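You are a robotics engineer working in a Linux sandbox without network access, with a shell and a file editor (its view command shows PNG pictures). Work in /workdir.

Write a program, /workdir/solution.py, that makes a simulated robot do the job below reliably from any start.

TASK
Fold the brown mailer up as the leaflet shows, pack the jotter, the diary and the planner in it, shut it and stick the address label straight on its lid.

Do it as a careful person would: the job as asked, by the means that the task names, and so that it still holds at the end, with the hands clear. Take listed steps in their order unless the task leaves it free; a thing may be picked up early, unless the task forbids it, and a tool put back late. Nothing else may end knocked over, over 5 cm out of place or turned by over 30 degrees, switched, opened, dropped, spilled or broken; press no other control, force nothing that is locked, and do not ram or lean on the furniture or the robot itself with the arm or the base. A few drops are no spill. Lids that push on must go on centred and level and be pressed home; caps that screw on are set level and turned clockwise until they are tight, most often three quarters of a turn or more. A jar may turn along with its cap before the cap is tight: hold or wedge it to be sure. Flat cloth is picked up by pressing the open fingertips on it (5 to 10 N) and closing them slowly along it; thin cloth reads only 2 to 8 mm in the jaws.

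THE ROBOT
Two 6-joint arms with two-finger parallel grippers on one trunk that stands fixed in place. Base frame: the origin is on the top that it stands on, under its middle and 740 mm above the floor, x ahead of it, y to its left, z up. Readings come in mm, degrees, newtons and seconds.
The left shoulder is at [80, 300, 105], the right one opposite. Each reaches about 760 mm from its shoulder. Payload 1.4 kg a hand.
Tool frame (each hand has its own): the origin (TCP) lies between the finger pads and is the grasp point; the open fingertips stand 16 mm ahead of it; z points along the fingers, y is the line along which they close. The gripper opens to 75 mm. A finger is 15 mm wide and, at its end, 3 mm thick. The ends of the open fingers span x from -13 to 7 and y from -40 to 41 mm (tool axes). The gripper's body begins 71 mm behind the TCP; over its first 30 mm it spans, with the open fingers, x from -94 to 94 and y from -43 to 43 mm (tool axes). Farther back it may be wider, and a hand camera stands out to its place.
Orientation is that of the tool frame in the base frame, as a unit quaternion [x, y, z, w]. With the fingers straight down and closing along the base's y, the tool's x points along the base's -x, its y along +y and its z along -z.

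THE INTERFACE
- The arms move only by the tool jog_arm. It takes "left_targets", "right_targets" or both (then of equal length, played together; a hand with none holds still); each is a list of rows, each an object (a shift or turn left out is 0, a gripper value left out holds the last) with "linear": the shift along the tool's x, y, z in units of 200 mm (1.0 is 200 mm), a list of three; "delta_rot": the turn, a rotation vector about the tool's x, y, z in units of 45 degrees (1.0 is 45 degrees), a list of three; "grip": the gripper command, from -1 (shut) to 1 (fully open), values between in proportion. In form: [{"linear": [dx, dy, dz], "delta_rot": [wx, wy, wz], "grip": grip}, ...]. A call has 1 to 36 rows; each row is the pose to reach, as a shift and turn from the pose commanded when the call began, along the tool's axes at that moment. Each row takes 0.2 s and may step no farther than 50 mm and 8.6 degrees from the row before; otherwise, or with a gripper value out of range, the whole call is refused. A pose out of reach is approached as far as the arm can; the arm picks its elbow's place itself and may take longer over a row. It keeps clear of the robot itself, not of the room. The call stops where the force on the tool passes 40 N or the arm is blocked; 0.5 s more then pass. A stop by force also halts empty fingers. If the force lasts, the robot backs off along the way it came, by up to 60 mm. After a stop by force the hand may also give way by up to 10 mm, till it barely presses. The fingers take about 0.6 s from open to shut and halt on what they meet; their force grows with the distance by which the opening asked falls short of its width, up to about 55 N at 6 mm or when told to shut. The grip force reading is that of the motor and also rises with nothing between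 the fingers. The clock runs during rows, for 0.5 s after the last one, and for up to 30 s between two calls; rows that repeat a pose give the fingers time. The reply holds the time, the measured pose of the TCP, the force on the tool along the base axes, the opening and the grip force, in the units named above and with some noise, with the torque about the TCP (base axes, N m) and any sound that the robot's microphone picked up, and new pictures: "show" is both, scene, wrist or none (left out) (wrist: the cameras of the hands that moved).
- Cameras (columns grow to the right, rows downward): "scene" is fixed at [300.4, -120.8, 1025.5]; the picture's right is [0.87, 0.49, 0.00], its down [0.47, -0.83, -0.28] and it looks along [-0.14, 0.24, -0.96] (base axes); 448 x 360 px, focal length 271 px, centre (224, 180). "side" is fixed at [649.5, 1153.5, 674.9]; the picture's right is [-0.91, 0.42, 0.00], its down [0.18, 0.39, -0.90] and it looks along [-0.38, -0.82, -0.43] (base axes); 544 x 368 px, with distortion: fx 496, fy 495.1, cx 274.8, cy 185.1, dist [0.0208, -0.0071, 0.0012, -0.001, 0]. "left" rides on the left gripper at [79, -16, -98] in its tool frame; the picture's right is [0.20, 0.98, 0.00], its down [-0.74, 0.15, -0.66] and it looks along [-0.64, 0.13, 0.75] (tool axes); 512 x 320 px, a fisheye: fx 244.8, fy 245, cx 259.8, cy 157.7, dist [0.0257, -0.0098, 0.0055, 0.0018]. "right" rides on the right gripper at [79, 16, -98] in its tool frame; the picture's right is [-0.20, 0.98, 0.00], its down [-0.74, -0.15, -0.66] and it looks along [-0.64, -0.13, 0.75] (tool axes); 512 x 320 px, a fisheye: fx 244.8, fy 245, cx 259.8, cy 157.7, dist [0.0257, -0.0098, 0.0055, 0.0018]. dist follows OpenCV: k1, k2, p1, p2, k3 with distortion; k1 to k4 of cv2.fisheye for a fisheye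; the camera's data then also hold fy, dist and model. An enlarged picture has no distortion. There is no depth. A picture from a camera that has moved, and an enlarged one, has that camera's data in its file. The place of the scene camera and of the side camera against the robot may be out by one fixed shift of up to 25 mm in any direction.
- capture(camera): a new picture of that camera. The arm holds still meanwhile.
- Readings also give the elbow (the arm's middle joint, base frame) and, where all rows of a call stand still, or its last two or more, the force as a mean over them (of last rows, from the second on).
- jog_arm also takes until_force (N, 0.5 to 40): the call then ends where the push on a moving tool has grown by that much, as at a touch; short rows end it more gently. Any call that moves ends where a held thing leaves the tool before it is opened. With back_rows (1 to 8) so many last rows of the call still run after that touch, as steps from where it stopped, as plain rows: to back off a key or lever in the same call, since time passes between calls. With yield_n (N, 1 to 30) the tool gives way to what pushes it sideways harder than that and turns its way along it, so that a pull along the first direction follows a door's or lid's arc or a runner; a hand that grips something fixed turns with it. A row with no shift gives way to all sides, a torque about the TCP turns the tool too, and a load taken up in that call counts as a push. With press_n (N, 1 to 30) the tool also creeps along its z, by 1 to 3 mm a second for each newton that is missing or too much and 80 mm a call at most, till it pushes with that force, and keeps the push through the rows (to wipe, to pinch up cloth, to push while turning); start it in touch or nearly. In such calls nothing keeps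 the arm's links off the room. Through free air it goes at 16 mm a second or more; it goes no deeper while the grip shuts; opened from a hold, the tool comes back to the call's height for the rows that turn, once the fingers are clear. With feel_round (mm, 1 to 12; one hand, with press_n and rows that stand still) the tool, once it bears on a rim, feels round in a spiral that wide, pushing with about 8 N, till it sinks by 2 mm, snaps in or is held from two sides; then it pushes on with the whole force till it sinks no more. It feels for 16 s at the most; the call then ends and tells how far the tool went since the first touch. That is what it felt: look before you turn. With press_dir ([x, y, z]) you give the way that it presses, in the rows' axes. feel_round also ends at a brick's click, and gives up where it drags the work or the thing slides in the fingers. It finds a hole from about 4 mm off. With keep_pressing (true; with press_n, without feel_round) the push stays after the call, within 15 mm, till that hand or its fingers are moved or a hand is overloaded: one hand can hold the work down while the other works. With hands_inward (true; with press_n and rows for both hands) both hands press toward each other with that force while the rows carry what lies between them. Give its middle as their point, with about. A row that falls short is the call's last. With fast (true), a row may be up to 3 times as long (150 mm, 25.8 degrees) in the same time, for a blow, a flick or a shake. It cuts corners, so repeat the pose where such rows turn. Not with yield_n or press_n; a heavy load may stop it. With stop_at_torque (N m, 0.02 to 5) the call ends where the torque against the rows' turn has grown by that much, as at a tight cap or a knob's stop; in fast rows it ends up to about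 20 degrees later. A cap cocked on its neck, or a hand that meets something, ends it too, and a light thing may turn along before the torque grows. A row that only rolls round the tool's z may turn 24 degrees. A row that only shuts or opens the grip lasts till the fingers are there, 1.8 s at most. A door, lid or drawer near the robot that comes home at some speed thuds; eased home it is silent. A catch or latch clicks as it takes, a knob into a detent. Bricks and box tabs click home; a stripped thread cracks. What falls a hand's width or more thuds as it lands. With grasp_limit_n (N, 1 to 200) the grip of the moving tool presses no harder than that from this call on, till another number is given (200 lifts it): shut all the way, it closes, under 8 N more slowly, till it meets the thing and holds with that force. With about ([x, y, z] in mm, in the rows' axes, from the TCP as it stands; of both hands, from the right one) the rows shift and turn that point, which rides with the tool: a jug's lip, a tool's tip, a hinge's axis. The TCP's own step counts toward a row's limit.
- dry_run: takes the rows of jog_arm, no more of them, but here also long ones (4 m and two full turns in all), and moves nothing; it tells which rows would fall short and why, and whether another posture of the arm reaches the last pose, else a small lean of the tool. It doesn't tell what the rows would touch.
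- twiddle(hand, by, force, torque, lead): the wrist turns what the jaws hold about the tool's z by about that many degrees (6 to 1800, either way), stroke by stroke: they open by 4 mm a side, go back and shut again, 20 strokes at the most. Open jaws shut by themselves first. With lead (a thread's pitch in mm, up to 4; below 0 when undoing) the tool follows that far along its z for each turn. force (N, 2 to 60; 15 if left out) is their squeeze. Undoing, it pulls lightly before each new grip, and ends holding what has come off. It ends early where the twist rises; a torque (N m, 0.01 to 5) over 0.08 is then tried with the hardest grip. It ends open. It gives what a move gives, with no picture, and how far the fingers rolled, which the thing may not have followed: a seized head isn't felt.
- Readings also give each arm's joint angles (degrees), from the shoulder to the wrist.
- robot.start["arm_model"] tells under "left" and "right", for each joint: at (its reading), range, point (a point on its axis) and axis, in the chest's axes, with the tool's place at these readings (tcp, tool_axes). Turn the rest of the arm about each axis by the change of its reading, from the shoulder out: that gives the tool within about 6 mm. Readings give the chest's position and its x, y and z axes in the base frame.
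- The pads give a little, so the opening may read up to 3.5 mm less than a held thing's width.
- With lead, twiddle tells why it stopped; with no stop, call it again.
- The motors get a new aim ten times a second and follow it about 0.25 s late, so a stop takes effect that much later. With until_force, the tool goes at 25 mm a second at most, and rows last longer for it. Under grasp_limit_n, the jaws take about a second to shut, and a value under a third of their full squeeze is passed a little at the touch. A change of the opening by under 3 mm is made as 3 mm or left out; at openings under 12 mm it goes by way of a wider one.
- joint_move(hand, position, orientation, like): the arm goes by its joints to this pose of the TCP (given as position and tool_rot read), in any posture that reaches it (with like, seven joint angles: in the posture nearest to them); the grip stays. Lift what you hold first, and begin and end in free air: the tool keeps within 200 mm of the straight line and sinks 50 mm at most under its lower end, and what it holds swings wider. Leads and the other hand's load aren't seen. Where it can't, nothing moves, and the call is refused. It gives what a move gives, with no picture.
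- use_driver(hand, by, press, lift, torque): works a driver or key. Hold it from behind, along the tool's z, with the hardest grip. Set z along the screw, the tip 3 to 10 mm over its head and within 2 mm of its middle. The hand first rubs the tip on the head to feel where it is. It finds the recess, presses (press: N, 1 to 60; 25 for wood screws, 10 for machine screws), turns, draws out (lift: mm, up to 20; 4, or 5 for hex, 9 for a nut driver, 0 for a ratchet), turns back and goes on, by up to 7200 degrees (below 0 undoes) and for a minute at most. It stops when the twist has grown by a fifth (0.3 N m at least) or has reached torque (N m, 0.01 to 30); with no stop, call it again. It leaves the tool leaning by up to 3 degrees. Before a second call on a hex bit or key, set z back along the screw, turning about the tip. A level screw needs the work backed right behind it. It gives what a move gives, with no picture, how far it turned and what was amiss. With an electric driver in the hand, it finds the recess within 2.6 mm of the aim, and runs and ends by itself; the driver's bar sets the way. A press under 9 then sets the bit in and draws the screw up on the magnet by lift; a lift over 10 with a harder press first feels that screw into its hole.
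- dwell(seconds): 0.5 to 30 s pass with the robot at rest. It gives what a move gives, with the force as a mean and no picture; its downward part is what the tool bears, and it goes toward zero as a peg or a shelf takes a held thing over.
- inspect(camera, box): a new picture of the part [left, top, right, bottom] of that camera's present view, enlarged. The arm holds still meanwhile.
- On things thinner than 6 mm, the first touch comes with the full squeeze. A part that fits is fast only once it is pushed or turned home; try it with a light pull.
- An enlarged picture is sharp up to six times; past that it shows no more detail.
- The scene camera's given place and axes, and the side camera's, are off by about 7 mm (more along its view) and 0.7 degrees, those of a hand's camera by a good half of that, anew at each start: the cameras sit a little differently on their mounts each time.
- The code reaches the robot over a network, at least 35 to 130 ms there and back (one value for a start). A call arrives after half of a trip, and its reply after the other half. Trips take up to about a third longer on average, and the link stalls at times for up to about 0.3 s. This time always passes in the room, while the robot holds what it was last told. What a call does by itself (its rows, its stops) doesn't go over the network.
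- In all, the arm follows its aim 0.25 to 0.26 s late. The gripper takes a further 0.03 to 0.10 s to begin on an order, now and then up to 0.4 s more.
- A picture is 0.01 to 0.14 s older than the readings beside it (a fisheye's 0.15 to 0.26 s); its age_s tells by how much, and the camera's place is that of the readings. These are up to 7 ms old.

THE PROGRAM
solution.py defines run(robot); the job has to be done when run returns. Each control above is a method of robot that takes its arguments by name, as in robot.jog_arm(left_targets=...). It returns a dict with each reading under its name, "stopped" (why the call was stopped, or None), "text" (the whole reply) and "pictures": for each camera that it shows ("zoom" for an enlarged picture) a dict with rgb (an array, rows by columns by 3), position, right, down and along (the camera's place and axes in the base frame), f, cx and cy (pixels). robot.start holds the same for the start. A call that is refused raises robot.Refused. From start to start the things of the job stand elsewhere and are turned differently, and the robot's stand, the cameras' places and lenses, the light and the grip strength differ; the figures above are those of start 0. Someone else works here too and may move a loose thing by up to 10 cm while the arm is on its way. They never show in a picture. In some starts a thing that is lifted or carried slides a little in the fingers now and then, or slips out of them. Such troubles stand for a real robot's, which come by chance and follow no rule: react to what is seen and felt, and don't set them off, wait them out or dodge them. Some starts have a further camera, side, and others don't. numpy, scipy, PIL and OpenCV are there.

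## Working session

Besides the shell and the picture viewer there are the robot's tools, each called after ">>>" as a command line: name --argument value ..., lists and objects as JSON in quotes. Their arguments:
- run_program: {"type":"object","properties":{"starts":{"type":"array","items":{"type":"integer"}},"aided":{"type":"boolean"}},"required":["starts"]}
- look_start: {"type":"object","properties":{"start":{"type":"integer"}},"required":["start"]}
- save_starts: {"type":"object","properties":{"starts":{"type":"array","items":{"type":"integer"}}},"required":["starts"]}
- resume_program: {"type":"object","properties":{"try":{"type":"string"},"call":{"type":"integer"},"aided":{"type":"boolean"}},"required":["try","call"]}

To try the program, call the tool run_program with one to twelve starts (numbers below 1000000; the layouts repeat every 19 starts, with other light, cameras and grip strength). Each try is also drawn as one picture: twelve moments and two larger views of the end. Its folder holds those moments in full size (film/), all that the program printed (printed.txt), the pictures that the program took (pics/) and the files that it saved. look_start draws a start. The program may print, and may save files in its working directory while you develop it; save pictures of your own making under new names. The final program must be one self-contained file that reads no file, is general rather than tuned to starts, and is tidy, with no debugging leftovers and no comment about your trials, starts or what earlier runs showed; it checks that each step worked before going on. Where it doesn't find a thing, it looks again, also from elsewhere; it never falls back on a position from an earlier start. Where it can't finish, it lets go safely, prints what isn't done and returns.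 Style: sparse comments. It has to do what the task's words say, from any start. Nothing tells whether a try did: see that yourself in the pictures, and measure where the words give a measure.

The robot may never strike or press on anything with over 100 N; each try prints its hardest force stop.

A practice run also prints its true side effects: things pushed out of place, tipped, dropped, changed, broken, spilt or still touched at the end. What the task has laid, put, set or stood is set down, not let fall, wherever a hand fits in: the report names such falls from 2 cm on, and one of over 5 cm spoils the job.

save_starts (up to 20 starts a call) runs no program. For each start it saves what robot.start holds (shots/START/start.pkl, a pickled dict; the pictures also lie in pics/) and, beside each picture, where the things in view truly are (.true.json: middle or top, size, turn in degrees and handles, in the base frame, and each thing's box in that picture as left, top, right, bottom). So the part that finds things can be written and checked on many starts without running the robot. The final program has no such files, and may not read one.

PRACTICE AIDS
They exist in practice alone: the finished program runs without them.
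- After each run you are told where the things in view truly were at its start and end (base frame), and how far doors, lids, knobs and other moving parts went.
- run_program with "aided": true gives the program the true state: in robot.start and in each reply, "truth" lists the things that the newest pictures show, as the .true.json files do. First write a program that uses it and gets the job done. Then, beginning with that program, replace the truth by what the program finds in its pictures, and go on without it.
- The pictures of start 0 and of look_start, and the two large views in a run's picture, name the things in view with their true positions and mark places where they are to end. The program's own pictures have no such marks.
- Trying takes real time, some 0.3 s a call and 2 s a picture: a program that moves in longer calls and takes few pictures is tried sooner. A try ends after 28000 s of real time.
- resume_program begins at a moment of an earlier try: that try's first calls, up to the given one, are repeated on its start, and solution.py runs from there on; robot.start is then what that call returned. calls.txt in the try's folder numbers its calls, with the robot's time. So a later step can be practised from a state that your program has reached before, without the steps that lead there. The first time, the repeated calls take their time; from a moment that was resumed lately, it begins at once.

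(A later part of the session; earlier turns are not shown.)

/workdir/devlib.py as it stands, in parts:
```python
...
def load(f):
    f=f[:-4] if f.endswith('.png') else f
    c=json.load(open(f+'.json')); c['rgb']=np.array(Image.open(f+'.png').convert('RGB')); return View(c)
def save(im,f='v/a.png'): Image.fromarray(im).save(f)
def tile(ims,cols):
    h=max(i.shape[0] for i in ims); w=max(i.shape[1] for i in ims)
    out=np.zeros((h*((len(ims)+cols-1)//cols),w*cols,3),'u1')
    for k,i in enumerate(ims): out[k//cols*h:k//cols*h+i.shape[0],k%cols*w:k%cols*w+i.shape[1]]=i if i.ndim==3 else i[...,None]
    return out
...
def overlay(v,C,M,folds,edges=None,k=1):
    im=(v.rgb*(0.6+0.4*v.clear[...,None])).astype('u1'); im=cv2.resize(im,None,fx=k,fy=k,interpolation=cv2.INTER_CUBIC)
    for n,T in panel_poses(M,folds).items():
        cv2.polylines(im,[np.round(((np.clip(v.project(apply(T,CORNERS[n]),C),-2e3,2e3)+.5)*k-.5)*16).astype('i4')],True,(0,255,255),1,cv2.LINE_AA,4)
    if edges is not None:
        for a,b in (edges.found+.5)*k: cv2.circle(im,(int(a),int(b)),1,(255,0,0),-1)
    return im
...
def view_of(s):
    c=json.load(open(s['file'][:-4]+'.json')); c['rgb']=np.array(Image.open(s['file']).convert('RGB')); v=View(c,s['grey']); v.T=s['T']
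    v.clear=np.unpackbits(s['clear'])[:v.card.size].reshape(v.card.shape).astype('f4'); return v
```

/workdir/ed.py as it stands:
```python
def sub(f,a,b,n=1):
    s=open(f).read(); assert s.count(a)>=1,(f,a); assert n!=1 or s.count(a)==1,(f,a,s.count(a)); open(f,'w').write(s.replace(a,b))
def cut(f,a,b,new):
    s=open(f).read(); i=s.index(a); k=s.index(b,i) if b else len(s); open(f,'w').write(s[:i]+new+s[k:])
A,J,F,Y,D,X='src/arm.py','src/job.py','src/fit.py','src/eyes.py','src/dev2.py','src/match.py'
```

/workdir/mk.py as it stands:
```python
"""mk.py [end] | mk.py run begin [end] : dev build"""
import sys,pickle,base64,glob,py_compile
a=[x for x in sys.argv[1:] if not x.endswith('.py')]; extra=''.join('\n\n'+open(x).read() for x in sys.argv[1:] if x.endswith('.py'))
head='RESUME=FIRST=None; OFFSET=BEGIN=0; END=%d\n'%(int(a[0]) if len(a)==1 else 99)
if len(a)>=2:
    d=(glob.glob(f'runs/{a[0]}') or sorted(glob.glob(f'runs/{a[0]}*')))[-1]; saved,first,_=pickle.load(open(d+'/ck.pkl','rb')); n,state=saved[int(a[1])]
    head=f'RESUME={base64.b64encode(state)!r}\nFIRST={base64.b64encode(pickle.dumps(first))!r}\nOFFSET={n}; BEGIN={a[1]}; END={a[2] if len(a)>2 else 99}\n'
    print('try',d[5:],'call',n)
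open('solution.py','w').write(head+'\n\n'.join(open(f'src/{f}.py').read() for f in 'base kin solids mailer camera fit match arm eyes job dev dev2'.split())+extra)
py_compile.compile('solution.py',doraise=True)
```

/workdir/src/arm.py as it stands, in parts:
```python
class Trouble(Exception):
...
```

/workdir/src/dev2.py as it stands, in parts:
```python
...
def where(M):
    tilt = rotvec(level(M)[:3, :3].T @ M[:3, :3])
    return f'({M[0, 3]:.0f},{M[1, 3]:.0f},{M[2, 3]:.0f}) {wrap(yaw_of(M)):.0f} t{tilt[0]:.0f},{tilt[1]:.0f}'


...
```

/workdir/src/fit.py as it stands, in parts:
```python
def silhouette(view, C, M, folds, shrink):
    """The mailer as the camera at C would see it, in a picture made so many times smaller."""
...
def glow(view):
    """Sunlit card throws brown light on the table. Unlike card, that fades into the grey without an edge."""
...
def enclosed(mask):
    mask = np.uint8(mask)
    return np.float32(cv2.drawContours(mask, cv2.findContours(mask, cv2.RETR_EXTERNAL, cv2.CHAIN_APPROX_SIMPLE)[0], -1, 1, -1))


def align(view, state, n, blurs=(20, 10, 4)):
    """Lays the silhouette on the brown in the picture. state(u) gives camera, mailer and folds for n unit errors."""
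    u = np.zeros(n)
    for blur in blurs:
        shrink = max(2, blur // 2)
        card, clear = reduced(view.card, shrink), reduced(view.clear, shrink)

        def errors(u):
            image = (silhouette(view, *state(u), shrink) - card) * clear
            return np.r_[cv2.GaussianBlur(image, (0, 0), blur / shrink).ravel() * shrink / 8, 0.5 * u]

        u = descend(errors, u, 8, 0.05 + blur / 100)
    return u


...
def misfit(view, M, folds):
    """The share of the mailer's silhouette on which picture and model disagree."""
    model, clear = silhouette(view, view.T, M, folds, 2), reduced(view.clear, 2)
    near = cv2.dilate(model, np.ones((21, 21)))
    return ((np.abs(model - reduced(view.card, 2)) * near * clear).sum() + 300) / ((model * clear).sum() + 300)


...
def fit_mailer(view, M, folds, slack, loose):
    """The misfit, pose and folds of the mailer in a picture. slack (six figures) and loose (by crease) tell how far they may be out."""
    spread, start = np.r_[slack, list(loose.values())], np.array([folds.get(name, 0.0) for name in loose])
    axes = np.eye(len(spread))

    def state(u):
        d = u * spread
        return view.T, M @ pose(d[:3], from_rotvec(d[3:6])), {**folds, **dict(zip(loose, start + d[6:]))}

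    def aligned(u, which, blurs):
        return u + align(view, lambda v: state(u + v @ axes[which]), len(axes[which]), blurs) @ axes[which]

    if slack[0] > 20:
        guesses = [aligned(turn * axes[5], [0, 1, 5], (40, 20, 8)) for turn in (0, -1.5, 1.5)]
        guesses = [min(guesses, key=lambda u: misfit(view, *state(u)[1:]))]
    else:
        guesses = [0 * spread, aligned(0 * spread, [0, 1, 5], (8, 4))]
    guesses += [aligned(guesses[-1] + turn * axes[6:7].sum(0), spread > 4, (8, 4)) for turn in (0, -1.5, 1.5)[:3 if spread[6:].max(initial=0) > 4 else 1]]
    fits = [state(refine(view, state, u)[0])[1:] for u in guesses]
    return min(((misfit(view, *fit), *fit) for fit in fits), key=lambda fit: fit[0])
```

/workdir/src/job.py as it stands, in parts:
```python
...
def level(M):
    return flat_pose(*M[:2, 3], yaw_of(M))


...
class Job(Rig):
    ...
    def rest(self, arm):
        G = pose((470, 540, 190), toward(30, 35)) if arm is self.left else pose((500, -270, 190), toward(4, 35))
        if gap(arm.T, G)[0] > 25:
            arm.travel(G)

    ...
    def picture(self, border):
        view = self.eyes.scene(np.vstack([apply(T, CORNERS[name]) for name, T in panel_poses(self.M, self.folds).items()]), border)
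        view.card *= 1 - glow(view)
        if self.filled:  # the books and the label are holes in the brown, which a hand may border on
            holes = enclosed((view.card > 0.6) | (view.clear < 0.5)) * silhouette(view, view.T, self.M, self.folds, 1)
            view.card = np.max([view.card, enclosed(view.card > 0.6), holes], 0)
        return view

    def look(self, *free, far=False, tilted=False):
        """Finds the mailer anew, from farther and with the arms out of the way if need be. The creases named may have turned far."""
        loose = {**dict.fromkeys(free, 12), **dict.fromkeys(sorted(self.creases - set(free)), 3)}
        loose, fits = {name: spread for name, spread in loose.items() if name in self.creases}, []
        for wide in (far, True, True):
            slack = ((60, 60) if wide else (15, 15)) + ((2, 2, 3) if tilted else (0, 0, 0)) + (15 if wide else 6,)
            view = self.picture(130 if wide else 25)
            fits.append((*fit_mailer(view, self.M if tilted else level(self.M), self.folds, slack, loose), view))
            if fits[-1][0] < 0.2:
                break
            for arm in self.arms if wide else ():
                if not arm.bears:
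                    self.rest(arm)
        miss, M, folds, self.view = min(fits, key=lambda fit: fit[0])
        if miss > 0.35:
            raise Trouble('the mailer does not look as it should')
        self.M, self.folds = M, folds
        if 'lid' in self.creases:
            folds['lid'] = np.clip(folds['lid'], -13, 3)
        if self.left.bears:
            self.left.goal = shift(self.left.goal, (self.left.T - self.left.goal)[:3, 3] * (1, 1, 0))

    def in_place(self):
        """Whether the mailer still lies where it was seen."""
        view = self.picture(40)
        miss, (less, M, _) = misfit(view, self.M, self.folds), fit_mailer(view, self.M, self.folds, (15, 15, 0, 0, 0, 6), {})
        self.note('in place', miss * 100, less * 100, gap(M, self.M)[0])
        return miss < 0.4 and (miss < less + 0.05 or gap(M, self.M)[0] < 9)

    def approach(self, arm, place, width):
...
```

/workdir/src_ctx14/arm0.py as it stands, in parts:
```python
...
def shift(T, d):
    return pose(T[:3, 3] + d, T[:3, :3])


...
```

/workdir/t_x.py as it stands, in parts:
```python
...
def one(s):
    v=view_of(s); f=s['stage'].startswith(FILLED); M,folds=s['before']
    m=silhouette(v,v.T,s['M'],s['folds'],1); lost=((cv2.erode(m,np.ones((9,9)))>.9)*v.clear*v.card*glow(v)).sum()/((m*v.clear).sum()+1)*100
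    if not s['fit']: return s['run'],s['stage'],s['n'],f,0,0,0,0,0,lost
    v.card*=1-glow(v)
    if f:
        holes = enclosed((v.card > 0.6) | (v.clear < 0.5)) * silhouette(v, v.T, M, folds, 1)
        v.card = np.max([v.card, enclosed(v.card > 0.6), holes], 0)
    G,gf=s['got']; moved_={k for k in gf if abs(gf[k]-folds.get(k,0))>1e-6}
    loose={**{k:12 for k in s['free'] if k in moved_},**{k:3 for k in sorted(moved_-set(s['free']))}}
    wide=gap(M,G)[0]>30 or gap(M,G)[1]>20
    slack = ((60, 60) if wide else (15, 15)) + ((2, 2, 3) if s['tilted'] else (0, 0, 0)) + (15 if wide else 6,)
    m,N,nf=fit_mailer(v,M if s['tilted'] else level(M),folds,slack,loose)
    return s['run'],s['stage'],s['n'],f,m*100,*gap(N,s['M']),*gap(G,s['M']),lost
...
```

View /workdir/v/a.png

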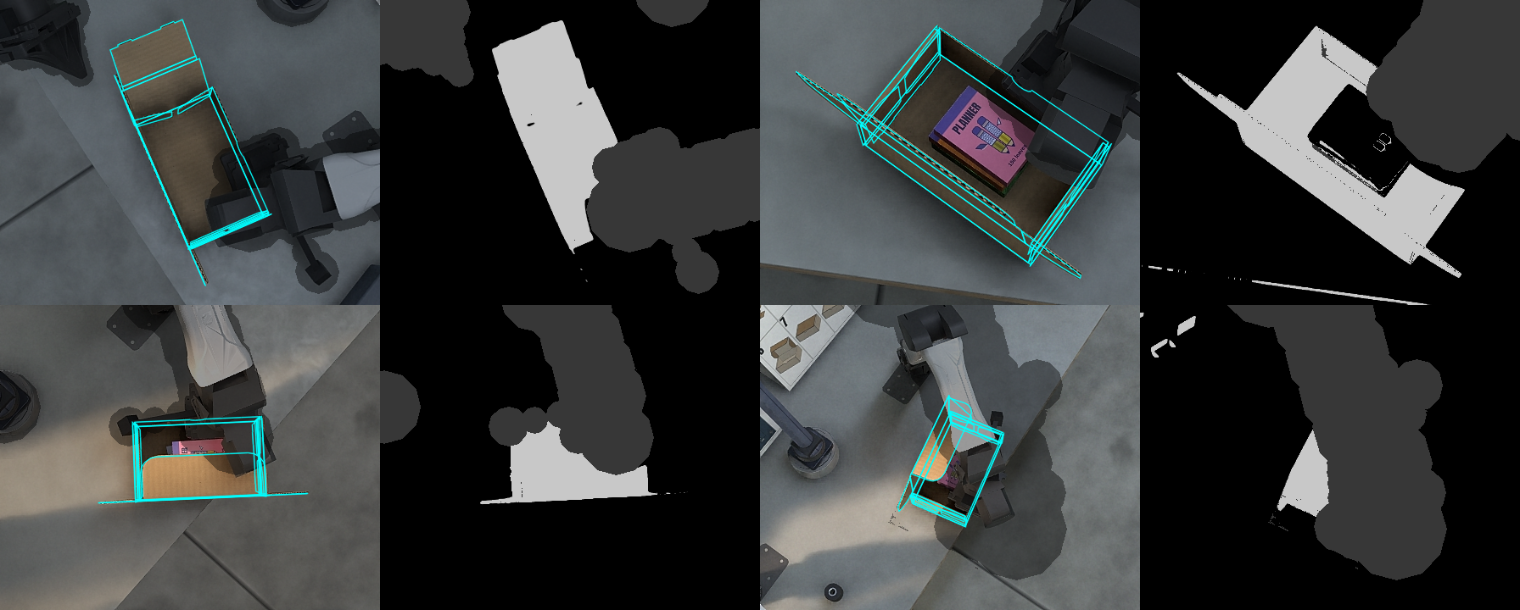

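```bash
cd /workdir && cat > t_y.py <<'E'
from devlib import *
S=pickle.load(open('v/looks2.pkl','rb')); A=[]
for s in S[::3]:
    if s['stage'].startswith(('pack','fold_tuck','fold_wing','set_for_c','shut','turn','fetch','press','check')): continue
    v=view_of(s); m=silhouette(v,v.T,s['M'],s['folds'],1); inn=(cv2.erode(m,np.ones((9,9)))>.9)&(cv2.erode(v.clear,np.ones((15,15)))>.5)
    b=cv2.GaussianBlur(v.brown,(0,0),1.5)
    A.append(np.c_[np.exp(v.light[inn])-8,b[inn],v.red[inn]][::7])
A=np.vstack(A)
for lo,hi in ((0,12),(12,18),(18,25),(25,35),(35,50),(50,255)):
    k=(A[:,0]>=lo)&(A[:,0]<hi); print(lo,hi,k.sum(),np.percentile(A[k,1],[2,10,50])*100,np.percentile(A[k,2],[2,50,98])*100)
s=[s for s in S if (s['run'],s['n'])==('085_start72',393)][0]; v=view_of(s)
c=lambda im:cv2.resize(im[120:290,120:300],(450,425),interpolation=cv2.INTER_NEAREST)
save(tile([c(np.uint8(np.clip(v.rgb*2.5,0,255))),c(cv2.applyColorMap(np.uint8(np.clip(v.brown/2.2+.1,0,1)*255),cv2.COLORMAP_TURBO)[...,::-1].copy()),c(np.uint8(v.card*(255-150*glow(v))))],3))
E
python3 t_y.py
```

```text
0 12 1 [206.4 206.4 206.4] [6.7 6.7 6.7]
12 18 223 [120.  131.8 163.9] [-5.3  2.2  8.8]
18 25 1507 [ 93.6 112.1 150.6] [-4.1  1.8  7.5]
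25 35 6580 [ 77.8  91.  121.5] [-2.9  1.9  6.6]
35 50 29645 [ 74.1  85.4 102.3] [-2.7  1.5  5.9]
50 255 854661 [85.1 91.9 99.5] [-2.1  0.5  3.7]
```

View /workdir/v/a.png

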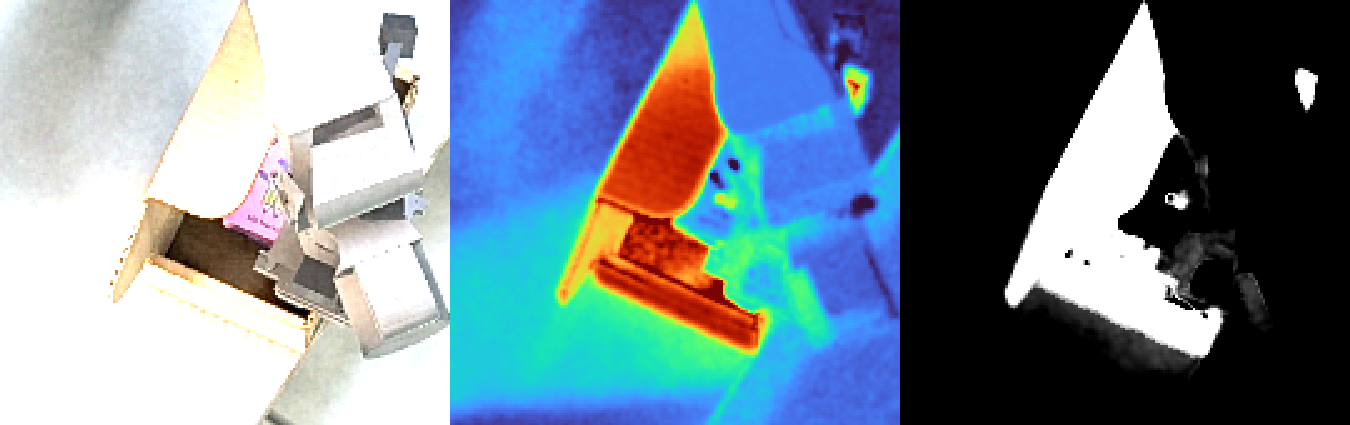

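```bash
cd /workdir && cat > e1.py <<'E'
from ed import *
sub(F,"""    fits = [state(refine(view, state, u)[0])[1:] for u in guesses]
    return min(((misfit(view, *fit), *fit) for fit in fits), key=lambda fit: fit[0])
""","""    fits = []
    for u, edges in (refine(view, state, u) for u in guesses):
        miss = misfit(view, *state(u)[1:])
        fits.append((miss - 0.1 * edges.good / (edges.expected + 10), miss, *state(u)[1:]))
    return min(fits, key=lambda fit: fit[0])[1:]
""")
sub(J,"holes = enclosed((view.card > 0.6) | (view.clear < 0.5)) * silhouette","holes = enclosed(cv2.dilate(view.card, None, iterations=3) > 0.6 * view.clear - 0.1) * silhouette")
E
python3 e1.py; cat > e1.py <<'E'
from ed import *
cut(J,"        view.card *= 1 - glow(view)","    def look(",'''        view.card = card_mask(view, self.M, self.folds, self.filled)
        return view

''')
sub(F,"def align(view",'''def card_mask(view, M, folds, filled):
    """Once the mailer is filled, the books and the label are holes in the brown, which a hand may border on."""
    card = view.card * (1 - glow(view))
    if not filled:
        return card
    rim = cv2.morphologyEx(np.uint8((card > 0.6) | (view.clear < 0.5)), cv2.MORPH_CLOSE, np.ones((7, 7)))
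    holes = cv2.erode(enclosed(rim), np.ones((7, 7))) * silhouette(view, view.T, M, folds, 1)
    return np.max([card, enclosed(card > 0.6), holes], 0)


def align(view''')
cut(J,"    def look(self","    def in_place",'''    def look(self, *free, far=False, tilted=False):
        """Finds the mailer anew, from farther and with the arms out of the way if need be. The creases named may have turned far."""
        loose = {**dict.fromkeys(free, 12), **dict.fromkeys(sorted(self.creases - set(free)), 3)}
        loose, fits = {name: spread for name, spread in loose.items() if name in self.creases}, []

        def fit(wide):
            slack = ((60, 60) if wide else (15, 15)) + ((2, 2, 3) if tilted else (0, 0, 0)) + (15 if wide else 6,)
            view = self.picture(130 if wide else 25)
            return *fit_mailer(view, self.M if tilted else level(self.M), self.folds, slack, loose), view

        for wide in (far, True, True):
            fits.append(fit(wide))
            if fits[-1][0] < 0.2:
                break
            for arm in self.arms if wide else ():
                if not arm.bears:
                    self.rest(arm)
        best = min(fits, key=lambda found: found[0])
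        if best[0] > (0.45 if self.left.bears else 0.35):
            raise Trouble('the mailer does not look as it should')
        _, self.M, self.folds, self.view = best
        if far or best is not fits[0]:
            _, self.M, self.folds, self.view = fit(False)
        if 'lid' in self.creases:
            self.folds['lid'] = np.clip(self.folds['lid'], -13, 3)
        if self.left.bears:
            self.left.goal = shift(self.left.goal, (self.left.T - self.left.goal)[:3, 3] * (1, 1, 0))

''')
E
python3 e1.py; cat > e1.py <<'E'
from ed import *
cut('t_x.py',"    v.card*=1-glow(v)","    G,gf","    v.card=card_mask(v,M,folds,f)\n")
sub('t_x.py',"i%6==0","i%5==0 or (s['run'],s['n'])==('081_start43',360)")
E
python3 e1.py; time python3 t_x.py
```

```text
[0.  0.  0.2 2.2]
0 211
[[ 6.7 11.1 13.7 31.9]
 [ 0.8  1.9  3.2  5.1]
 [ 0.3  0.7  1.1  9.6]
 [ 0.8  2.   3.2  5.1]
 [ 0.3  0.7  1.1  9.6]]
1 141
[[ 6.3 11.5 18.3 29.9]
 [ 1.   2.4  3.8  5.5]
 [ 0.3  0.6  1.5 10.1]
 [ 1.   2.7 13.1 21.3]
 [ 0.3  0.5  1.5 10.1]]
('080_start22', "pack['planner', 2]", 345) [9. 5. 1. 1. 0. 0.]
('080_start25', 'turn_box', 484) [18.  1.  0.  1.  0.  0.]
('080_start29', 'roll_side[-1]', 262) [32.  1.  0.  1.  0.  0.]
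('081_start43', 'fold_tuck', 360) [29.  0.  0.  0.  0.  0.]
('083_start72', "pack['jotter', 0]", 519) [18.  3.  2.  3.  2.  0.]
('085_start125', 'turn_box', 441) [19.  2.  0.  2.  0.  0.]
('085_start126', 'fold_wing[1]', 405) [12.  5.  0.  5.  0.  0.]
('085_start57', 'right_back[1]', 270) [7. 5. 2. 5. 2. 0.]
('085_start57', 'fold_wing[1]', 440) [20.  4.  0.  3.  0.  0.]
('085_start72', 'fold_wing[-1]', 393) [30.  3.  1.  2.  0.  0.]
real	1m38.149s
user	3m12.110s
sys	0m2.108s
```

```bash
cd /workdir && cat > t_y.py <<'E'
from devlib import *
S=pickle.load(open('v/looks2.pkl','rb')); ims=[]
for s in S:
    if (s['run'],s['n']) not in (('081_start43',360),('080_start25',484),('080_start22',345),('085_start126',405)): continue
    v=view_of(s); M,folds=s['before']; v.card=card_mask(v,M,folds,True); print(s['stage'],where(M),where(s['M']),misfit(v,*s['got']))
    ims+=[overlay(v,v.T,*s['got']),np.uint8(v.card*200*v.clear+55*(1-v.clear))]
save(tile([cv2.resize(i,(380,305)) for i in ims],4))
E
python3 t_y.py
```

```text
pack['planner', 2] (277,83,0) -159 t0,0 (274,81,0) -160 t0,0 0.060522467
turn_box (290,149,0) 24 t0,0 (289,150,0) 24 t-0,-0 0.1841495
fold_tuck (275,150,0) 152 t0,0 (274,151,0) 152 t-0,0 0.29076222
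fold_wing[1] (280,140,0) 135 t0,0 (279,141,0) 135 t-0,-0 0.11646686
```

View /workdir/v/a.png

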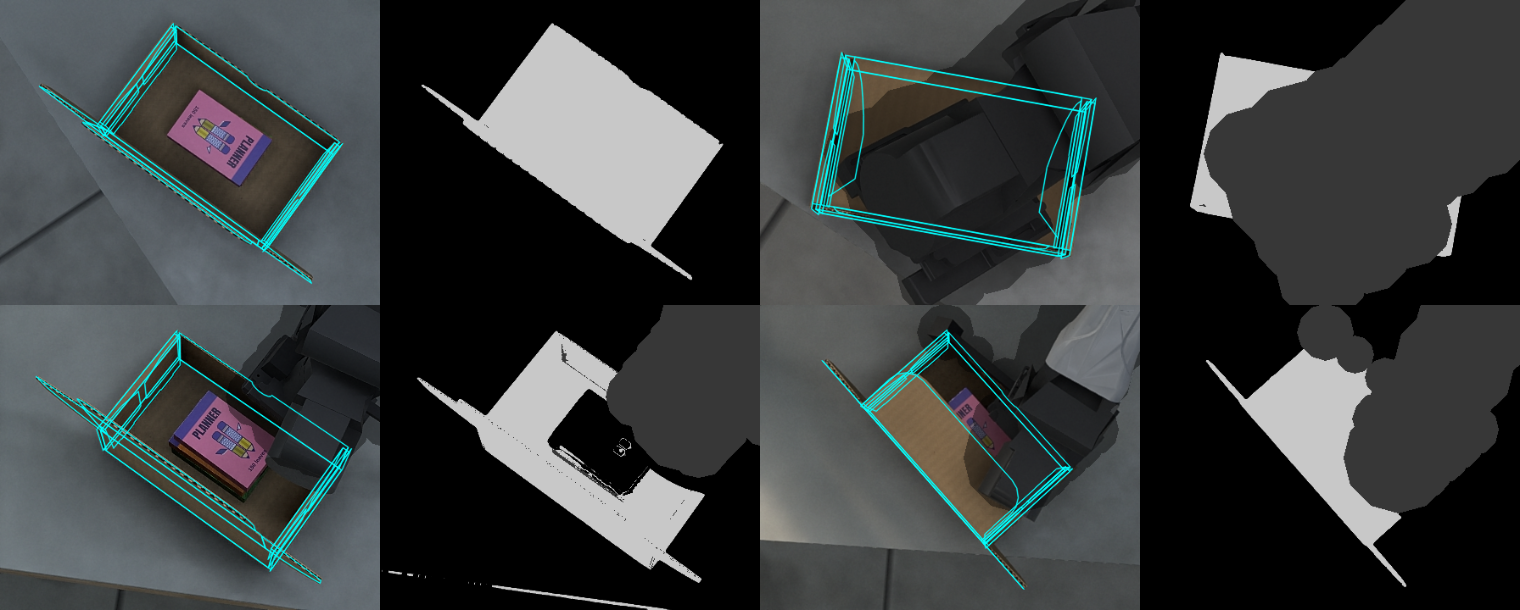

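```bash
cd /workdir && cat > e1.py <<'E'
from ed import *
cut(F,"    rim = cv2.morphologyEx","def align(view",'''    expected = silhouette(view, view.T, M, folds, 1)
    card = np.maximum(card, expected * (np.abs(view.red) > 0.11))
    return np.max([card, enclosed(card > 0.6), expected * enclosed((card > 0.6) | (view.clear < 0.5))], 0)


''')
E
python3 e1.py; python3 t_y.py; sed -i 's/i%5==0 or/(i%4==1 and s["stage"].startswith(FILLED)) or/' t_x.py; python3 t_x.py 2>&1 | tail -16
```

```text
pack['planner', 2] (277,83,0) -159 t0,0 (274,81,0) -160 t0,0 0.06055419
turn_box (290,149,0) 24 t0,0 (289,150,0) 24 t-0,-0 0.18398108
fold_tuck (275,150,0) 152 t0,0 (274,151,0) 152 t-0,0 0.07940486
fold_wing[1] (280,140,0) 135 t0,0 (279,141,0) 135 t-0,-0 0.11651489
 [ 0.7  1.9  3.5  5.1]
 [ 0.3  0.8  1.2  1.8]
 [ 0.7  2.   3.7  5.1]
 [ 0.3  0.8  1.2  1.8]]
1 170
[[ 5.9 11.1 13.6 30. ]
 [ 0.9  2.1  3.5  5.5]
 [ 0.3  0.6  1.1 10.1]
 [ 1.   2.6 11.8 21.3]
 [ 0.3  0.6  1.1 10.1]]
('085_start125', 'turn_box', 441) [19.  2.  0.  2.  0.  0.]
('085_start126', 'fold_wing[1]', 405) [12.  5.  0.  5.  0.  0.]
('085_start131', "pack['jotter', 0]", 302) [9. 5. 0. 5. 0. 0.]
('085_start57', 'right_back[1]', 270) [7. 5. 2. 5. 2. 0.]
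('085_start57', 'fold_wing[1]', 440) [20.  4.  0.  3.  0.  0.]
('085_start72', 'fold_wing[-1]', 393) [30.  3.  1.  2.  0.  0.]
```

```bash
cd /workdir && python3 mk.py
```

```text
(no output)
```

>>> run_program --starts '[57,140,141,142,143,144,146,148,149,151,153,155]' --aided true

```text
start 57: the program ran to its end; ended at 1519 s after 557 calls; force stops 1, the hardest at 47 N; side effects: none; picture: runs/086_start57/film.png
truly, at the start (base frame, mm): brown mailer middle [207.0, 160.0, 2.0], turned 93.0 degrees; jotter middle [252.0, -154.0, 8.0], turned 119.0 degrees; brown mailer inside top [203.0, 160.0, 3.0], turned 93.0 degrees; diary middle [135.0, -105.0, 8.0], turned 88.0 degrees; planner middle [26.0, -101.0, 8.0], turned 79.0 degrees; address label middle [49.0, 506.0, 75.0], turned 91.0 degrees; brown mailer right front ear middle [290.0, 286.0, 2.0], turned to -0.0 degrees (shut 90.0, open 0.0); brown mailer front wall middle [298.0, 165.0, 2.0], turned to 0.0 degrees (shut 90.0, open 0.0); spare roller middle [208.0, -300.0, 17.0], turned 90.0 degrees; brown mailer right outer wall middle [200.0, 291.0, 2.0], turned to -0.0 degrees (shut 90.0, open 0.0); brown mailer right wall top middle [198.0, 327.0, 2.0], turned to 0.0 degrees (shut 90.0, open 0.0); brown mailer right inner wall middle [196.0, 362.0, 2.0], turned to 0.0 degrees (shut 90.0, open 0.0); rubber roller middle [148.0, -450.0, 145.0], turned 90.0 degrees; worn roller middle [148.0, -450.0, 99.0], turned 90.0 degrees; steel collar middle [148.0, -450.0, 167.0], turned 90.0 degrees; bronze bush middle [148.0, -450.0, 178.0], turned 90.0 degrees
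truly, at the end (base frame, mm): brown mailer middle [238.0, 96.0, 2.0], turned 152.0 degrees; jotter middle [235.0, 99.0, 11.0], turned 72.0 degrees; brown mailer inside top [236.0, 92.0, 3.0], turned 152.0 degrees; diary middle [244.0, 98.0, 26.0], turned -116.0 degrees; planner middle [240.0, 100.0, 42.0], turned 63.0 degrees; address label middle [238.0, 92.0, 66.0], turned -30.0 degrees; spare roller middle [208.0, -300.0, 17.0], turned 90.0 degrees; spindle nut middle [148.0, -450.0, 191.0], turned 90.0 degrees; bronze bush middle [148.0, -450.0, 178.0], turned 90.0 degrees; steel collar middle [148.0, -450.0, 167.0], turned 90.0 degrees; brown mailer left back ear middle [307.0, 23.0, 32.0], turned to 89.6 degrees (shut 90.0, open 0.0); rubber roller middle [148.0, -450.0, 145.0], turned 90.0 degrees; brown mailer left wall top middle [322.0, 52.0, 67.0], turned to 83.2 degrees (shut 90.0, open 0.0); worn roller middle [148.0, -450.0, 99.0], turned 90.0 degrees; brown mailer left outer wall middle [325.0, 50.0, 34.0], turned to 89.6 degrees (shut 90.0, open 0.0); brown mailer left inner wall middle [319.0, 54.0, 35.0], turned to 96.1 degrees (shut 90.0, open 0.0)
truly, parts that move: brown mailer right front ear turns from 90 (shut) to 0 (open) degrees: -0 at the start, -28.5 to 163.9 on the way, 89.5 at the end; brown mailer front wall turns from 90 (shut) to 0 (open) degrees: 0 at the start, 0 to 148.5 on the way, 89.4 at the end; brown mailer right outer wall turns from 90 (shut) to 0 (open) degrees: -0 at the start, -0 to 90.6 on the way, 89.6 at the end; brown mailer right wall top turns from 90 (shut) to 0 (open) degrees: 0 at the start, 0 to 82.1 on the way, 82.1 at the end; brown mailer right inner wall turns from 90 (shut) to 0 (open) degrees: 0 at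 the start, 0 to 111.3 on the way, 97.2 at the end; brown mailer left inner wall turns from 90 (shut) to 0 (open) degrees: 0 at the start, 0 to 108.5 on the way, 96.1 at the end; brown mailer left wall top turns from 90 (shut) to 0 (open) degrees: 0 at the start, -0.1 to 85.2 on the way, 83.2 at the end; brown mailer left front ear turns from 90 (shut) to 0 (open) degrees: -0 at the start, -28.5 to 160.8 on the way, 89.5 at the end

start 140: the program ran to its end; ended at 1391 s after 526 calls; force stops 0; side effects: none; picture: runs/086_start140/film.png
truly, at the start (base frame, mm): brown mailer middle [288.0, 221.0, 2.0], turned 89.0 degrees; jotter middle [296.0, -102.0, 8.0], turned 99.0 degrees; brown mailer inside top [284.0, 221.0, 3.0], turned 89.0 degrees; diary middle [126.0, 10.0, 8.0], turned 69.0 degrees; planner middle [162.0, -106.0, 8.0], turned 127.0 degrees; address label middle [135.0, 531.0, 75.0], turned 84.0 degrees; brown mailer right front ear middle [379.0, 341.0, 2.0], turned to -0.0 degrees (shut 90.0, open 0.0); brown mailer front wall middle [379.0, 219.0, 2.0], turned to -0.0 degrees (shut 90.0, open 0.0); brown mailer right outer wall middle [289.0, 352.0, 2.0], turned to -0.0 degrees (shut 90.0, open 0.0); brown mailer right wall top middle [290.0, 388.0, 2.0], turned to 0.0 degrees (shut 90.0, open 0.0); spare roller middle [258.0, -300.0, 17.0], turned 90.0 degrees; brown mailer right inner wall middle [291.0, 423.0, 2.0], turned to 0.0 degrees (shut 90.0, open 0.0); brown mailer left front ear middle [376.0, 98.0, 2.0], turned to -0.0 degrees (shut 90.0, open 0.0); brown mailer right back ear middle [199.0, 343.0, 2.0], turned to 0.0 degrees (shut 90.0, open 0.0); brown mailer back wall middle [196.0, 222.0, 2.0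], turned to -0.0 degrees (shut 90.0, open 0.0); worn roller middle [198.0, -450.0, 99.0], turned 90.0 degrees
truly, at the end (base frame, mm): brown mailer middle [219.0, 91.0, 2.0], turned 133.0 degrees; jotter middle [227.0, 93.0, 11.0], turned 44.0 degrees; brown mailer inside top [217.0, 88.0, 3.0], turned 133.0 degrees; diary middle [218.0, 102.0, 26.0], turned 42.0 degrees; planner middle [224.0, 95.0, 42.0], turned 44.0 degrees; address label middle [219.0, 94.0, 66.0], turned -47.0 degrees; spare roller middle [258.0, -300.0, 17.0], turned 90.0 degrees; worn roller middle [198.0, -450.0, 99.0], turned 90.0 degrees; rubber roller middle [198.0, -450.0, 53.0], turned 90.0 degrees; brown mailer left wall top middle [284.0, 21.0, 67.0], turned to 80.6 degrees (shut 90.0, open 0.0); brown mailer left outer wall middle [286.0, 19.0, 34.0], turned to 89.6 degrees (shut 90.0, open 0.0); brown mailer left back ear middle [260.0, -1.0, 32.0], turned to 89.5 degrees (shut 90.0, open 0.0); brown mailer left inner wall middle [282.0, 24.0, 36.0], turned to 98.7 degrees (shut 90.0, open 0.0); brown mailer left front ear middle [308.0, 43.0, 33.0], turned to 89.5 degrees (shut 90.0, open 0.0); brown mailer left lid wing middle [274.0, 30.0, 41.0], turned to 102.9 degrees (shut 90.0, open 0.0); label feeder middle [92.0, 536.0, 38.0], turned 84.0 degrees
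truly, parts that move: brown mailer right front ear turns from 90 (shut) to 0 (open) degrees: -0 at the start, -31.4 to 162.7 on the way, 89.5 at the end; brown mailer front wall turns from 90 (shut) to 0 (open) degrees: -0 at the start, -0 to 149.1 on the way, 89.4 at the end; brown mailer right outer wall turns from 90 (shut) to 0 (open) degrees: -0 at the start, -0 to 90.6 on the way, 89.6 at the end; brown mailer right wall top turns from 90 (shut) to 0 (open) degrees: 0 at the start, -0.1 to 84.3 on the way, 84 at the end; brown mailer right inner wall turns from 90 (shut) to 0 (open) degrees: 0 at the start, -0.1 to 112.4 on the way, 95.3 at the end; brown mailer left front ear turns from 90 (shut) to 0 (open) degrees: -0 at the start, -31.4 to 165.8 on the way, 89.5 at the end; brown mailer right back ear turns from 90 (shut) to 0 (open) degrees: 0 at the start, -14.1 to 163.1 on the way, 89.5 at the end; brown mailer back wall turns from 90 (shut) to 0 (open) degrees: -0 at the start, -1.1 to 148.3 on the way, 91 at the end

start 141: the program ran to its end; ended at 1534 s after 572 calls; force stops 0; side effects: none; picture: runs/086_start141/film.png
truly, at the start (base frame, mm): brown mailer middle [193.0, 184.0, 2.0], turned 98.0 degrees; jotter middle [260.0, -97.0, 8.0], turned 101.0 degrees; brown mailer inside top [189.0, 184.0, 3.0], turned 98.0 degrees; diary middle [144.0, -147.0, 8.0], turned 116.0 degrees; planner middle [15.0, -160.0, 8.0], turned 57.0 degrees; address label middle [156.0, 511.0, 75.0], turned 91.0 degrees; brown mailer right front ear middle [265.0, 317.0, 2.0], turned to -0.0 degrees (shut 90.0, open 0.0); brown mailer front wall middle [283.0, 197.0, 2.0], turned to 0.0 degrees (shut 90.0, open 0.0); spare roller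 middle [208.0, -300.0, 17.0], turned 90.0 degrees; brown mailer right outer wall middle [175.0, 314.0, 2.0], turned to -0.0 degrees (shut 90.0, open 0.0); brown mailer right wall top middle [170.0, 350.0, 2.0], turned to 0.0 degrees (shut 90.0, open 0.0); brown mailer left front ear middle [299.0, 77.0, 2.0], turned to -0.0 degrees (shut 90.0, open 0.0); brown mailer right inner wall middle [165.0, 385.0, 2.0], turned to 0.0 degrees (shut 90.0, open 0.0); rubber roller middle [148.0, -450.0, 145.0], turned 90.0 degrees; worn roller middle [148.0, -450.0, 99.0], turned 90.0 degrees; steel collar middle [148.0, -450.0, 167.0], turned 90.0 degrees
truly, at the end (base frame, mm): brown mailer middle [239.0, 96.0, 2.0], turned 149.0 degrees; jotter middle [238.0, 99.0, 11.0], turned 62.0 degrees; brown mailer inside top [237.0, 93.0, 3.0], turned 149.0 degrees; diary middle [241.0, 97.0, 26.0], turned 59.0 degrees; planner middle [243.0, 95.0, 42.0], turned -121.0 degrees; address label middle [239.0, 95.0, 66.0], turned -31.0 degrees; spare roller middle [208.0, -300.0, 17.0], turned 90.0 degrees; spindle nut middle [148.0, -450.0, 191.0], turned 90.0 degrees; bronze bush middle [148.0, -450.0, 178.0], turned 90.0 degrees; steel collar middle [148.0, -450.0, 167.0], turned 90.0 degrees; rubber roller middle [148.0, -450.0, 145.0], turned 90.0 degrees; brown mailer left back ear middle [303.0, 20.0, 32.0], turned to 89.6 degrees (shut 90.0, open 0.0); brown mailer left wall top middle [320.0, 47.0, 67.0], turned to 80.1 degrees (shut 90.0, open 0.0); worn roller middle [148.0, -450.0, 99.0], turned 90.0 degrees; label feeder middle [114.0, 511.0, 38.0], turned 91.0 degrees; brown mailer left outer wall middle [323.0, 45.0, 34.0], turned to 89.7 degrees (shut 90.0, open 0.0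)
truly, parts that move: brown mailer right front ear turns from 90 (shut) to 0 (open) degrees: -0 at the start, -28.1 to 161.3 on the way, 89.5 at the end; brown mailer front wall turns from 90 (shut) to 0 (open) degrees: 0 at the start, 0 to 148.4 on the way, 89.3 at the end; brown mailer right outer wall turns from 90 (shut) to 0 (open) degrees: -0 at the start, -0 to 90.5 on the way, 89.6 at the end; brown mailer right wall top turns from 90 (shut) to 0 (open) degrees: 0 at the start, -0.1 to 84.4 on the way, 84.2 at the end; brown mailer left front ear turns from 90 (shut) to 0 (open) degrees: -0 at the start, -28.1 to 162.3 on the way, 89.5 at the end; brown mailer right inner wall turns from 90 (shut) to 0 (open) degrees: 0 at the start, 0 to 105.9 on the way, 95.2 at the end; brown mailer left inner wall turns from 90 (shut) to 0 (open) degrees: 0 at the start, 0 to 108.7 on the way, 99.2 at the end; brown mailer left outer wall turns from 90 (shut) to 0 (open) degrees: -0 at the start, -0 to 90.6 on the way, 89.7 at the end

start 142: the program ran to its end; ended at 1528 s after 540 calls; force stops 0; side effects: none; picture: runs/086_start142/film.png
truly, at the start (base frame, mm): brown mailer middle [257.0, 202.0, 2.0], turned 94.0 degrees; jotter middle [284.0, -107.0, 8.0], turned 90.0 degrees; brown mailer inside top [253.0, 202.0, 3.0], turned 94.0 degrees; diary middle [173.0, -138.0, 8.0], turned 80.0 degrees; planner middle [7.0, -160.0, 8.0], turned 92.0 degrees; address label middle [253.0, 509.0, 75.0], turned 85.0 degrees; brown mailer right front ear middle [338.0, 330.0, 2.0], turned to -0.0 degrees (shut 90.0, open 0.0); brown mailer front wall middle [348.0, 209.0, 2.0], turned to -0.0 degrees (shut 90.0, open 0.0); brown mailer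 right outer wall middle [247.0, 333.0, 2.0], turned to -0.0 degrees (shut 90.0, open 0.0); brown mailer right wall top middle [244.0, 369.0, 2.0], turned to 0.0 degrees (shut 90.0, open 0.0); spare roller middle [208.0, -300.0, 17.0], turned 90.0 degrees; brown mailer right inner wall middle [241.0, 404.0, 2.0], turned to 0.0 degrees (shut 90.0, open 0.0); brown mailer left front ear middle [357.0, 89.0, 2.0], turned to -0.0 degrees (shut 90.0, open 0.0); brown mailer right back ear middle [158.0, 316.0, 2.0], turned to 0.0 degrees (shut 90.0, open 0.0); brown mailer back wall middle [166.0, 195.0, 2.0], turned to -0.0 degrees (shut 90.0, open 0.0); brown mailer left outer wall middle [267.0, 72.0, 2.0], turned to -0.0 degrees (shut 90.0, open 0.0)
truly, at the end (base frame, mm): brown mailer middle [233.0, 105.0, 2.0], turned 148.0 degrees; jotter middle [237.0, 108.0, 11.0], turned 62.0 degrees; brown mailer inside top [231.0, 101.0, 3.0], turned 148.0 degrees; diary middle [229.0, 109.0, 26.0], turned 58.0 degrees; planner middle [231.0, 108.0, 42.0], turned 58.0 degrees; address label middle [232.0, 104.0, 66.0], turned -31.0 degrees; label feeder middle [210.0, 513.0, 38.0], turned 85.0 degrees; spare roller middle [208.0, -300.0, 17.0], turned 90.0 degrees; spindle nut middle [148.0, -450.0, 191.0], turned 90.0 degrees; bronze bush middle [148.0, -450.0, 178.0], turned 90.0 degrees; steel collar middle [148.0, -450.0, 167.0], turned 90.0 degrees; brown mailer left back ear middle [296.0, 27.0, 32.0], turned to 89.5 degrees (shut 90.0, open 0.0); rubber roller middle [148.0, -450.0, 145.0], turned 90.0 degrees; brown mailer left wall top middle [313.0, 54.0, 67.0], turned to 79.3 degrees (shut 90.0, open 0.0); nylon spacer middle [148.0, -450.0, 122.0], turned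 90.0 degrees; worn roller middle [148.0, -450.0, 99.0], turned 90.0 degrees
truly, parts that move: brown mailer right front ear turns from 90 (shut) to 0 (open) degrees: -0 at the start, -28.3 to 164 on the way, 89.5 at the end; brown mailer front wall turns from 90 (shut) to 0 (open) degrees: -0 at the start, -0 to 148.5 on the way, 89.3 at the end; brown mailer right outer wall turns from 90 (shut) to 0 (open) degrees: -0 at the start, -0 to 90.6 on the way, 89.6 at the end; brown mailer right wall top turns from 90 (shut) to 0 (open) degrees: 0 at the start, 0 to 80.9 on the way, 80.9 at the end; brown mailer right inner wall turns from 90 (shut) to 0 (open) degrees: 0 at the start, 0 to 106.5 on the way, 98.4 at the end; brown mailer left front ear turns from 90 (shut) to 0 (open) degrees: -0 at the start, -28.3 to 163.5 on the way, 89.5 at the end; brown mailer right back ear turns from 90 (shut) to 0 (open) degrees: 0 at the start, -18.9 to 162.6 on the way, 89.5 at the end; brown mailer back wall turns from 90 (shut) to 0 (open) degrees: -0 at the start, -1 to 148.2 on the way, 91 at the end

start 143: the program ran to its end; ended at 1406 s after 523 calls; force stops 0; side effects: none; picture: runs/086_start143/film.png
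truly, at the start (base frame, mm): brown mailer middle [219.0, 213.0, 2.0], turned 93.0 degrees; jotter middle [268.0, -135.0, 8.0], turned 68.0 degrees; brown mailer inside top [215.0, 213.0, 3.0], turned 93.0 degrees; diary middle [149.0, -94.0, 8.0], turned 77.0 degrees; planner middle [39.0, -91.0, 8.0], turned 91.0 degrees; address label middle [281.0, 514.0, 75.0], turned 90.0 degrees; brown mailer right front ear middle [302.0, 339.0, 2.0], turned to -0.0 degrees (shut 90.0, open 0.0); brown mailer front wall middle [310.0, 218.0, 2.0], turned to 0.0 degrees (shut 90.0, open 0.0); spare roller middle [208.0, -300.0, 17.0], turned 90.0 degrees; brown mailer right outer wall middle [211.0, 344.0, 2.0], turned to -0.0 degrees (shut 90.0, open 0.0); brown mailer right wall top middle [209.0, 380.0, 2.0], turned to 0.0 degrees (shut 90.0, open 0.0); brown mailer left front ear middle [316.0, 97.0, 2.0], turned to -0.0 degrees (shut 90.0, open 0.0); brown mailer right inner wall middle [207.0, 415.0, 2.0], turned to 0.0 degrees (shut 90.0, open 0.0); label feeder middle [238.0, 514.0, 38.0], turned 90.0 degrees; nylon spacer middle [148.0, -450.0, 122.0], turned 90.0 degrees; rubber roller middle [148.0, -450.0, 145.0], turned 90.0 degrees
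truly, at the end (base frame, mm): brown mailer middle [187.0, 77.0, 2.0], turned 133.0 degrees; brown mailer inside top [184.0, 74.0, 3.0], turned 133.0 degrees; diary middle [186.0, 86.0, 26.0], turned 45.0 degrees; planner middle [189.0, 83.0, 42.0], turned 43.0 degrees; address label middle [188.0, 77.0, 66.0], turned -47.0 degrees; label feeder middle [238.0, 514.0, 38.0], turned 90.0 degrees; spare roller middle [208.0, -300.0, 17.0], turned 90.0 degrees; spindle nut middle [148.0, -450.0, 191.0], turned 90.0 degrees; bronze bush middle [148.0, -450.0, 178.0], turned 90.0 degrees; steel collar middle [148.0, -450.0, 167.0], turned 90.0 degrees; rubber roller middle [148.0, -450.0, 145.0], turned 90.0 degrees; nylon spacer middle [148.0, -450.0, 122.0], turned 90.0 degrees; brown mailer left wall top middle [252.0, 8.0, 67.0], turned to 81.7 degrees (shut 90.0, open 0.0); worn roller middle [148.0, -450.0, 99.0], turned 90.0 degrees; brown mailer left outer wall middle [254.0, 5.0, 34.0], turned to 89.6 degrees (shut 90.0, open 0.0); nylon spacer middle [148.0, -450.0, 76.0], turned 90.0 degrees
truly, parts that move: brown mailer right front ear turns from 90 (shut) to 0 (open) degrees: -0 at the start, -31.2 to 165.6 on the way, 89.5 at the end; brown mailer front wall turns from 90 (shut) to 0 (open) degrees: 0 at the start, 0 to 149.1 on the way, 89.4 at the end; brown mailer right outer wall turns from 90 (shut) to 0 (open) degrees: -0 at the start, -0 to 90.6 on the way, 89.6 at the end; brown mailer right wall top turns from 90 (shut) to 0 (open) degrees: 0 at the start, 0 to 81.3 on the way, 81.3 at the end; brown mailer left front ear turns from 90 (shut) to 0 (open) degrees: -0 at the start, -31.2 to 162.6 on the way, 89.5 at the end; brown mailer right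 inner wall turns from 90 (shut) to 0 (open) degrees: 0 at the start, 0 to 110.1 on the way, 98 at the end; brown mailer left outer wall turns from 90 (shut) to 0 (open) degrees: -0 at the start, -0 to 90.8 on the way, 89.6 at the end; brown mailer left wall top turns from 90 (shut) to 0 (open) degrees: 0 at the start, -0.1 to 81.7 on the way, 81.7 at the end

start 144: the program ran to its end; ended at 1423 s after 535 calls; force stops 0; side effects: none; picture: runs/086_start144/film.png
truly, at the start (base frame, mm): brown mailer middle [262.0, 120.0, 2.0], turned 89.0 degrees; jotter middle [304.0, -189.0, 8.0], turned 109.0 degrees; brown mailer inside top [258.0, 120.0, 3.0], turned 89.0 degrees; diary middle [186.0, -187.0, 8.0], turned 75.0 degrees; planner middle [99.0, -70.0, 8.0], turned 92.0 degrees; address label middle [305.0, 462.0, 75.0], turned 79.0 degrees; brown mailer right front ear middle [354.0, 240.0, 2.0], turned to -0.0 degrees (shut 90.0, open 0.0); brown mailer right wall top middle [265.0, 287.0, 2.0], turned to 0.0 degrees (shut 90.0, open 0.0); brown mailer right inner wall middle [266.0, 322.0, 2.0], turned to 0.0 degrees (shut 90.0, open 0.0); brown mailer right outer wall middle [264.0, 251.0, 2.0], turned to -0.0 degrees (shut 90.0, open 0.0); spare roller middle [258.0, -350.0, 17.0], turned 90.0 degrees; brown mailer front wall middle [353.0, 118.0, 2.0], turned to 0.0 degrees (shut 90.0, open 0.0); label feeder middle [263.0, 470.0, 38.0], turned 79.0 degrees; brown mailer right back ear middle [174.0, 243.0, 2.0], turned to 0.0 degrees (shut 90.0, open 0.0); brown mailer left inner wall middle [258.0, -82.0, 2.0], turned to 0.0 degrees (shut 90.0, open 0.0); rubber roller middle [198.0, -500.0, 53.0], turned 90.0 degrees
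truly, at the end (base frame, mm): brown mailer middle [243.0, 104.0, 2.0], turned 148.0 degrees; jotter middle [248.0, 110.0, 11.0], turned 62.0 degrees; brown mailer inside top [240.0, 100.0, 3.0], turned 148.0 degrees; diary middle [248.0, 110.0, 26.0], turned -121.0 degrees; planner middle [242.0, 108.0, 42.0], turned 59.0 degrees; address label middle [244.0, 104.0, 66.0], turned -31.0 degrees; label feeder middle [263.0, 470.0, 38.0], turned 79.0 degrees; spare roller middle [258.0, -350.0, 17.0], turned 90.0 degrees; brown mailer left back ear middle [306.0, 26.0, 32.0], turned to 89.5 degrees (shut 90.0, open 0.0); brown mailer left wall top middle [323.0, 53.0, 67.0], turned to 83.8 degrees (shut 90.0, open 0.0); brown mailer left outer wall middle [326.0, 51.0, 34.0], turned to 89.6 degrees (shut 90.0, open 0.0); brown mailer left inner wall middle [320.0, 55.0, 35.0], turned to 95.5 degrees (shut 90.0, open 0.0); brown mailer left lid wing middle [311.0, 60.0, 41.0], turned to 103.0 degrees (shut 90.0, open 0.0); brown mailer left front ear middle [341.0, 81.0, 33.0], turned to 89.5 degrees (shut 90.0, open 0.0)
truly, parts that move: brown mailer right front ear turns from 90 (shut) to 0 (open) degrees: -0 at the start, -36 to 165.3 on the way, 89.5 at the end; brown mailer right wall top turns from 90 (shut) to 0 (open) degrees: 0 at the start, 0 to 80.6 on the way, 80.6 at the end; brown mailer right inner wall turns from 90 (shut) to 0 (open) degrees: 0 at the start, 0 to 110.1 on the way, 98.7 at the end; brown mailer right outer wall turns from 90 (shut) to 0 (open) degrees: -0 at the start, -0 to 90.6 on the way, 89.6 at the end; brown mailer front wall turns from 90 (shut) to 0 (open) degrees: 0 at the start, 0 to 150.2 on the way, 89.3 at the end; brown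 mailer right back ear turns from 90 (shut) to 0 (open) degrees: 0 at the start, -15.2 to 161.6 on the way, 89.5 at the end; brown mailer left inner wall turns from 90 (shut) to 0 (open) degrees: 0 at the start, 0 to 101.8 on the way, 95.5 at the end; brown mailer left wall top turns from 90 (shut) to 0 (open) degrees: 0 at the start, -0.1 to 84.2 on the way, 83.8 at the end

start 146: the program ran to its end; ended at 1562 s after 677 calls; force stops 0; side effects: none; picture: runs/086_start146/film.png
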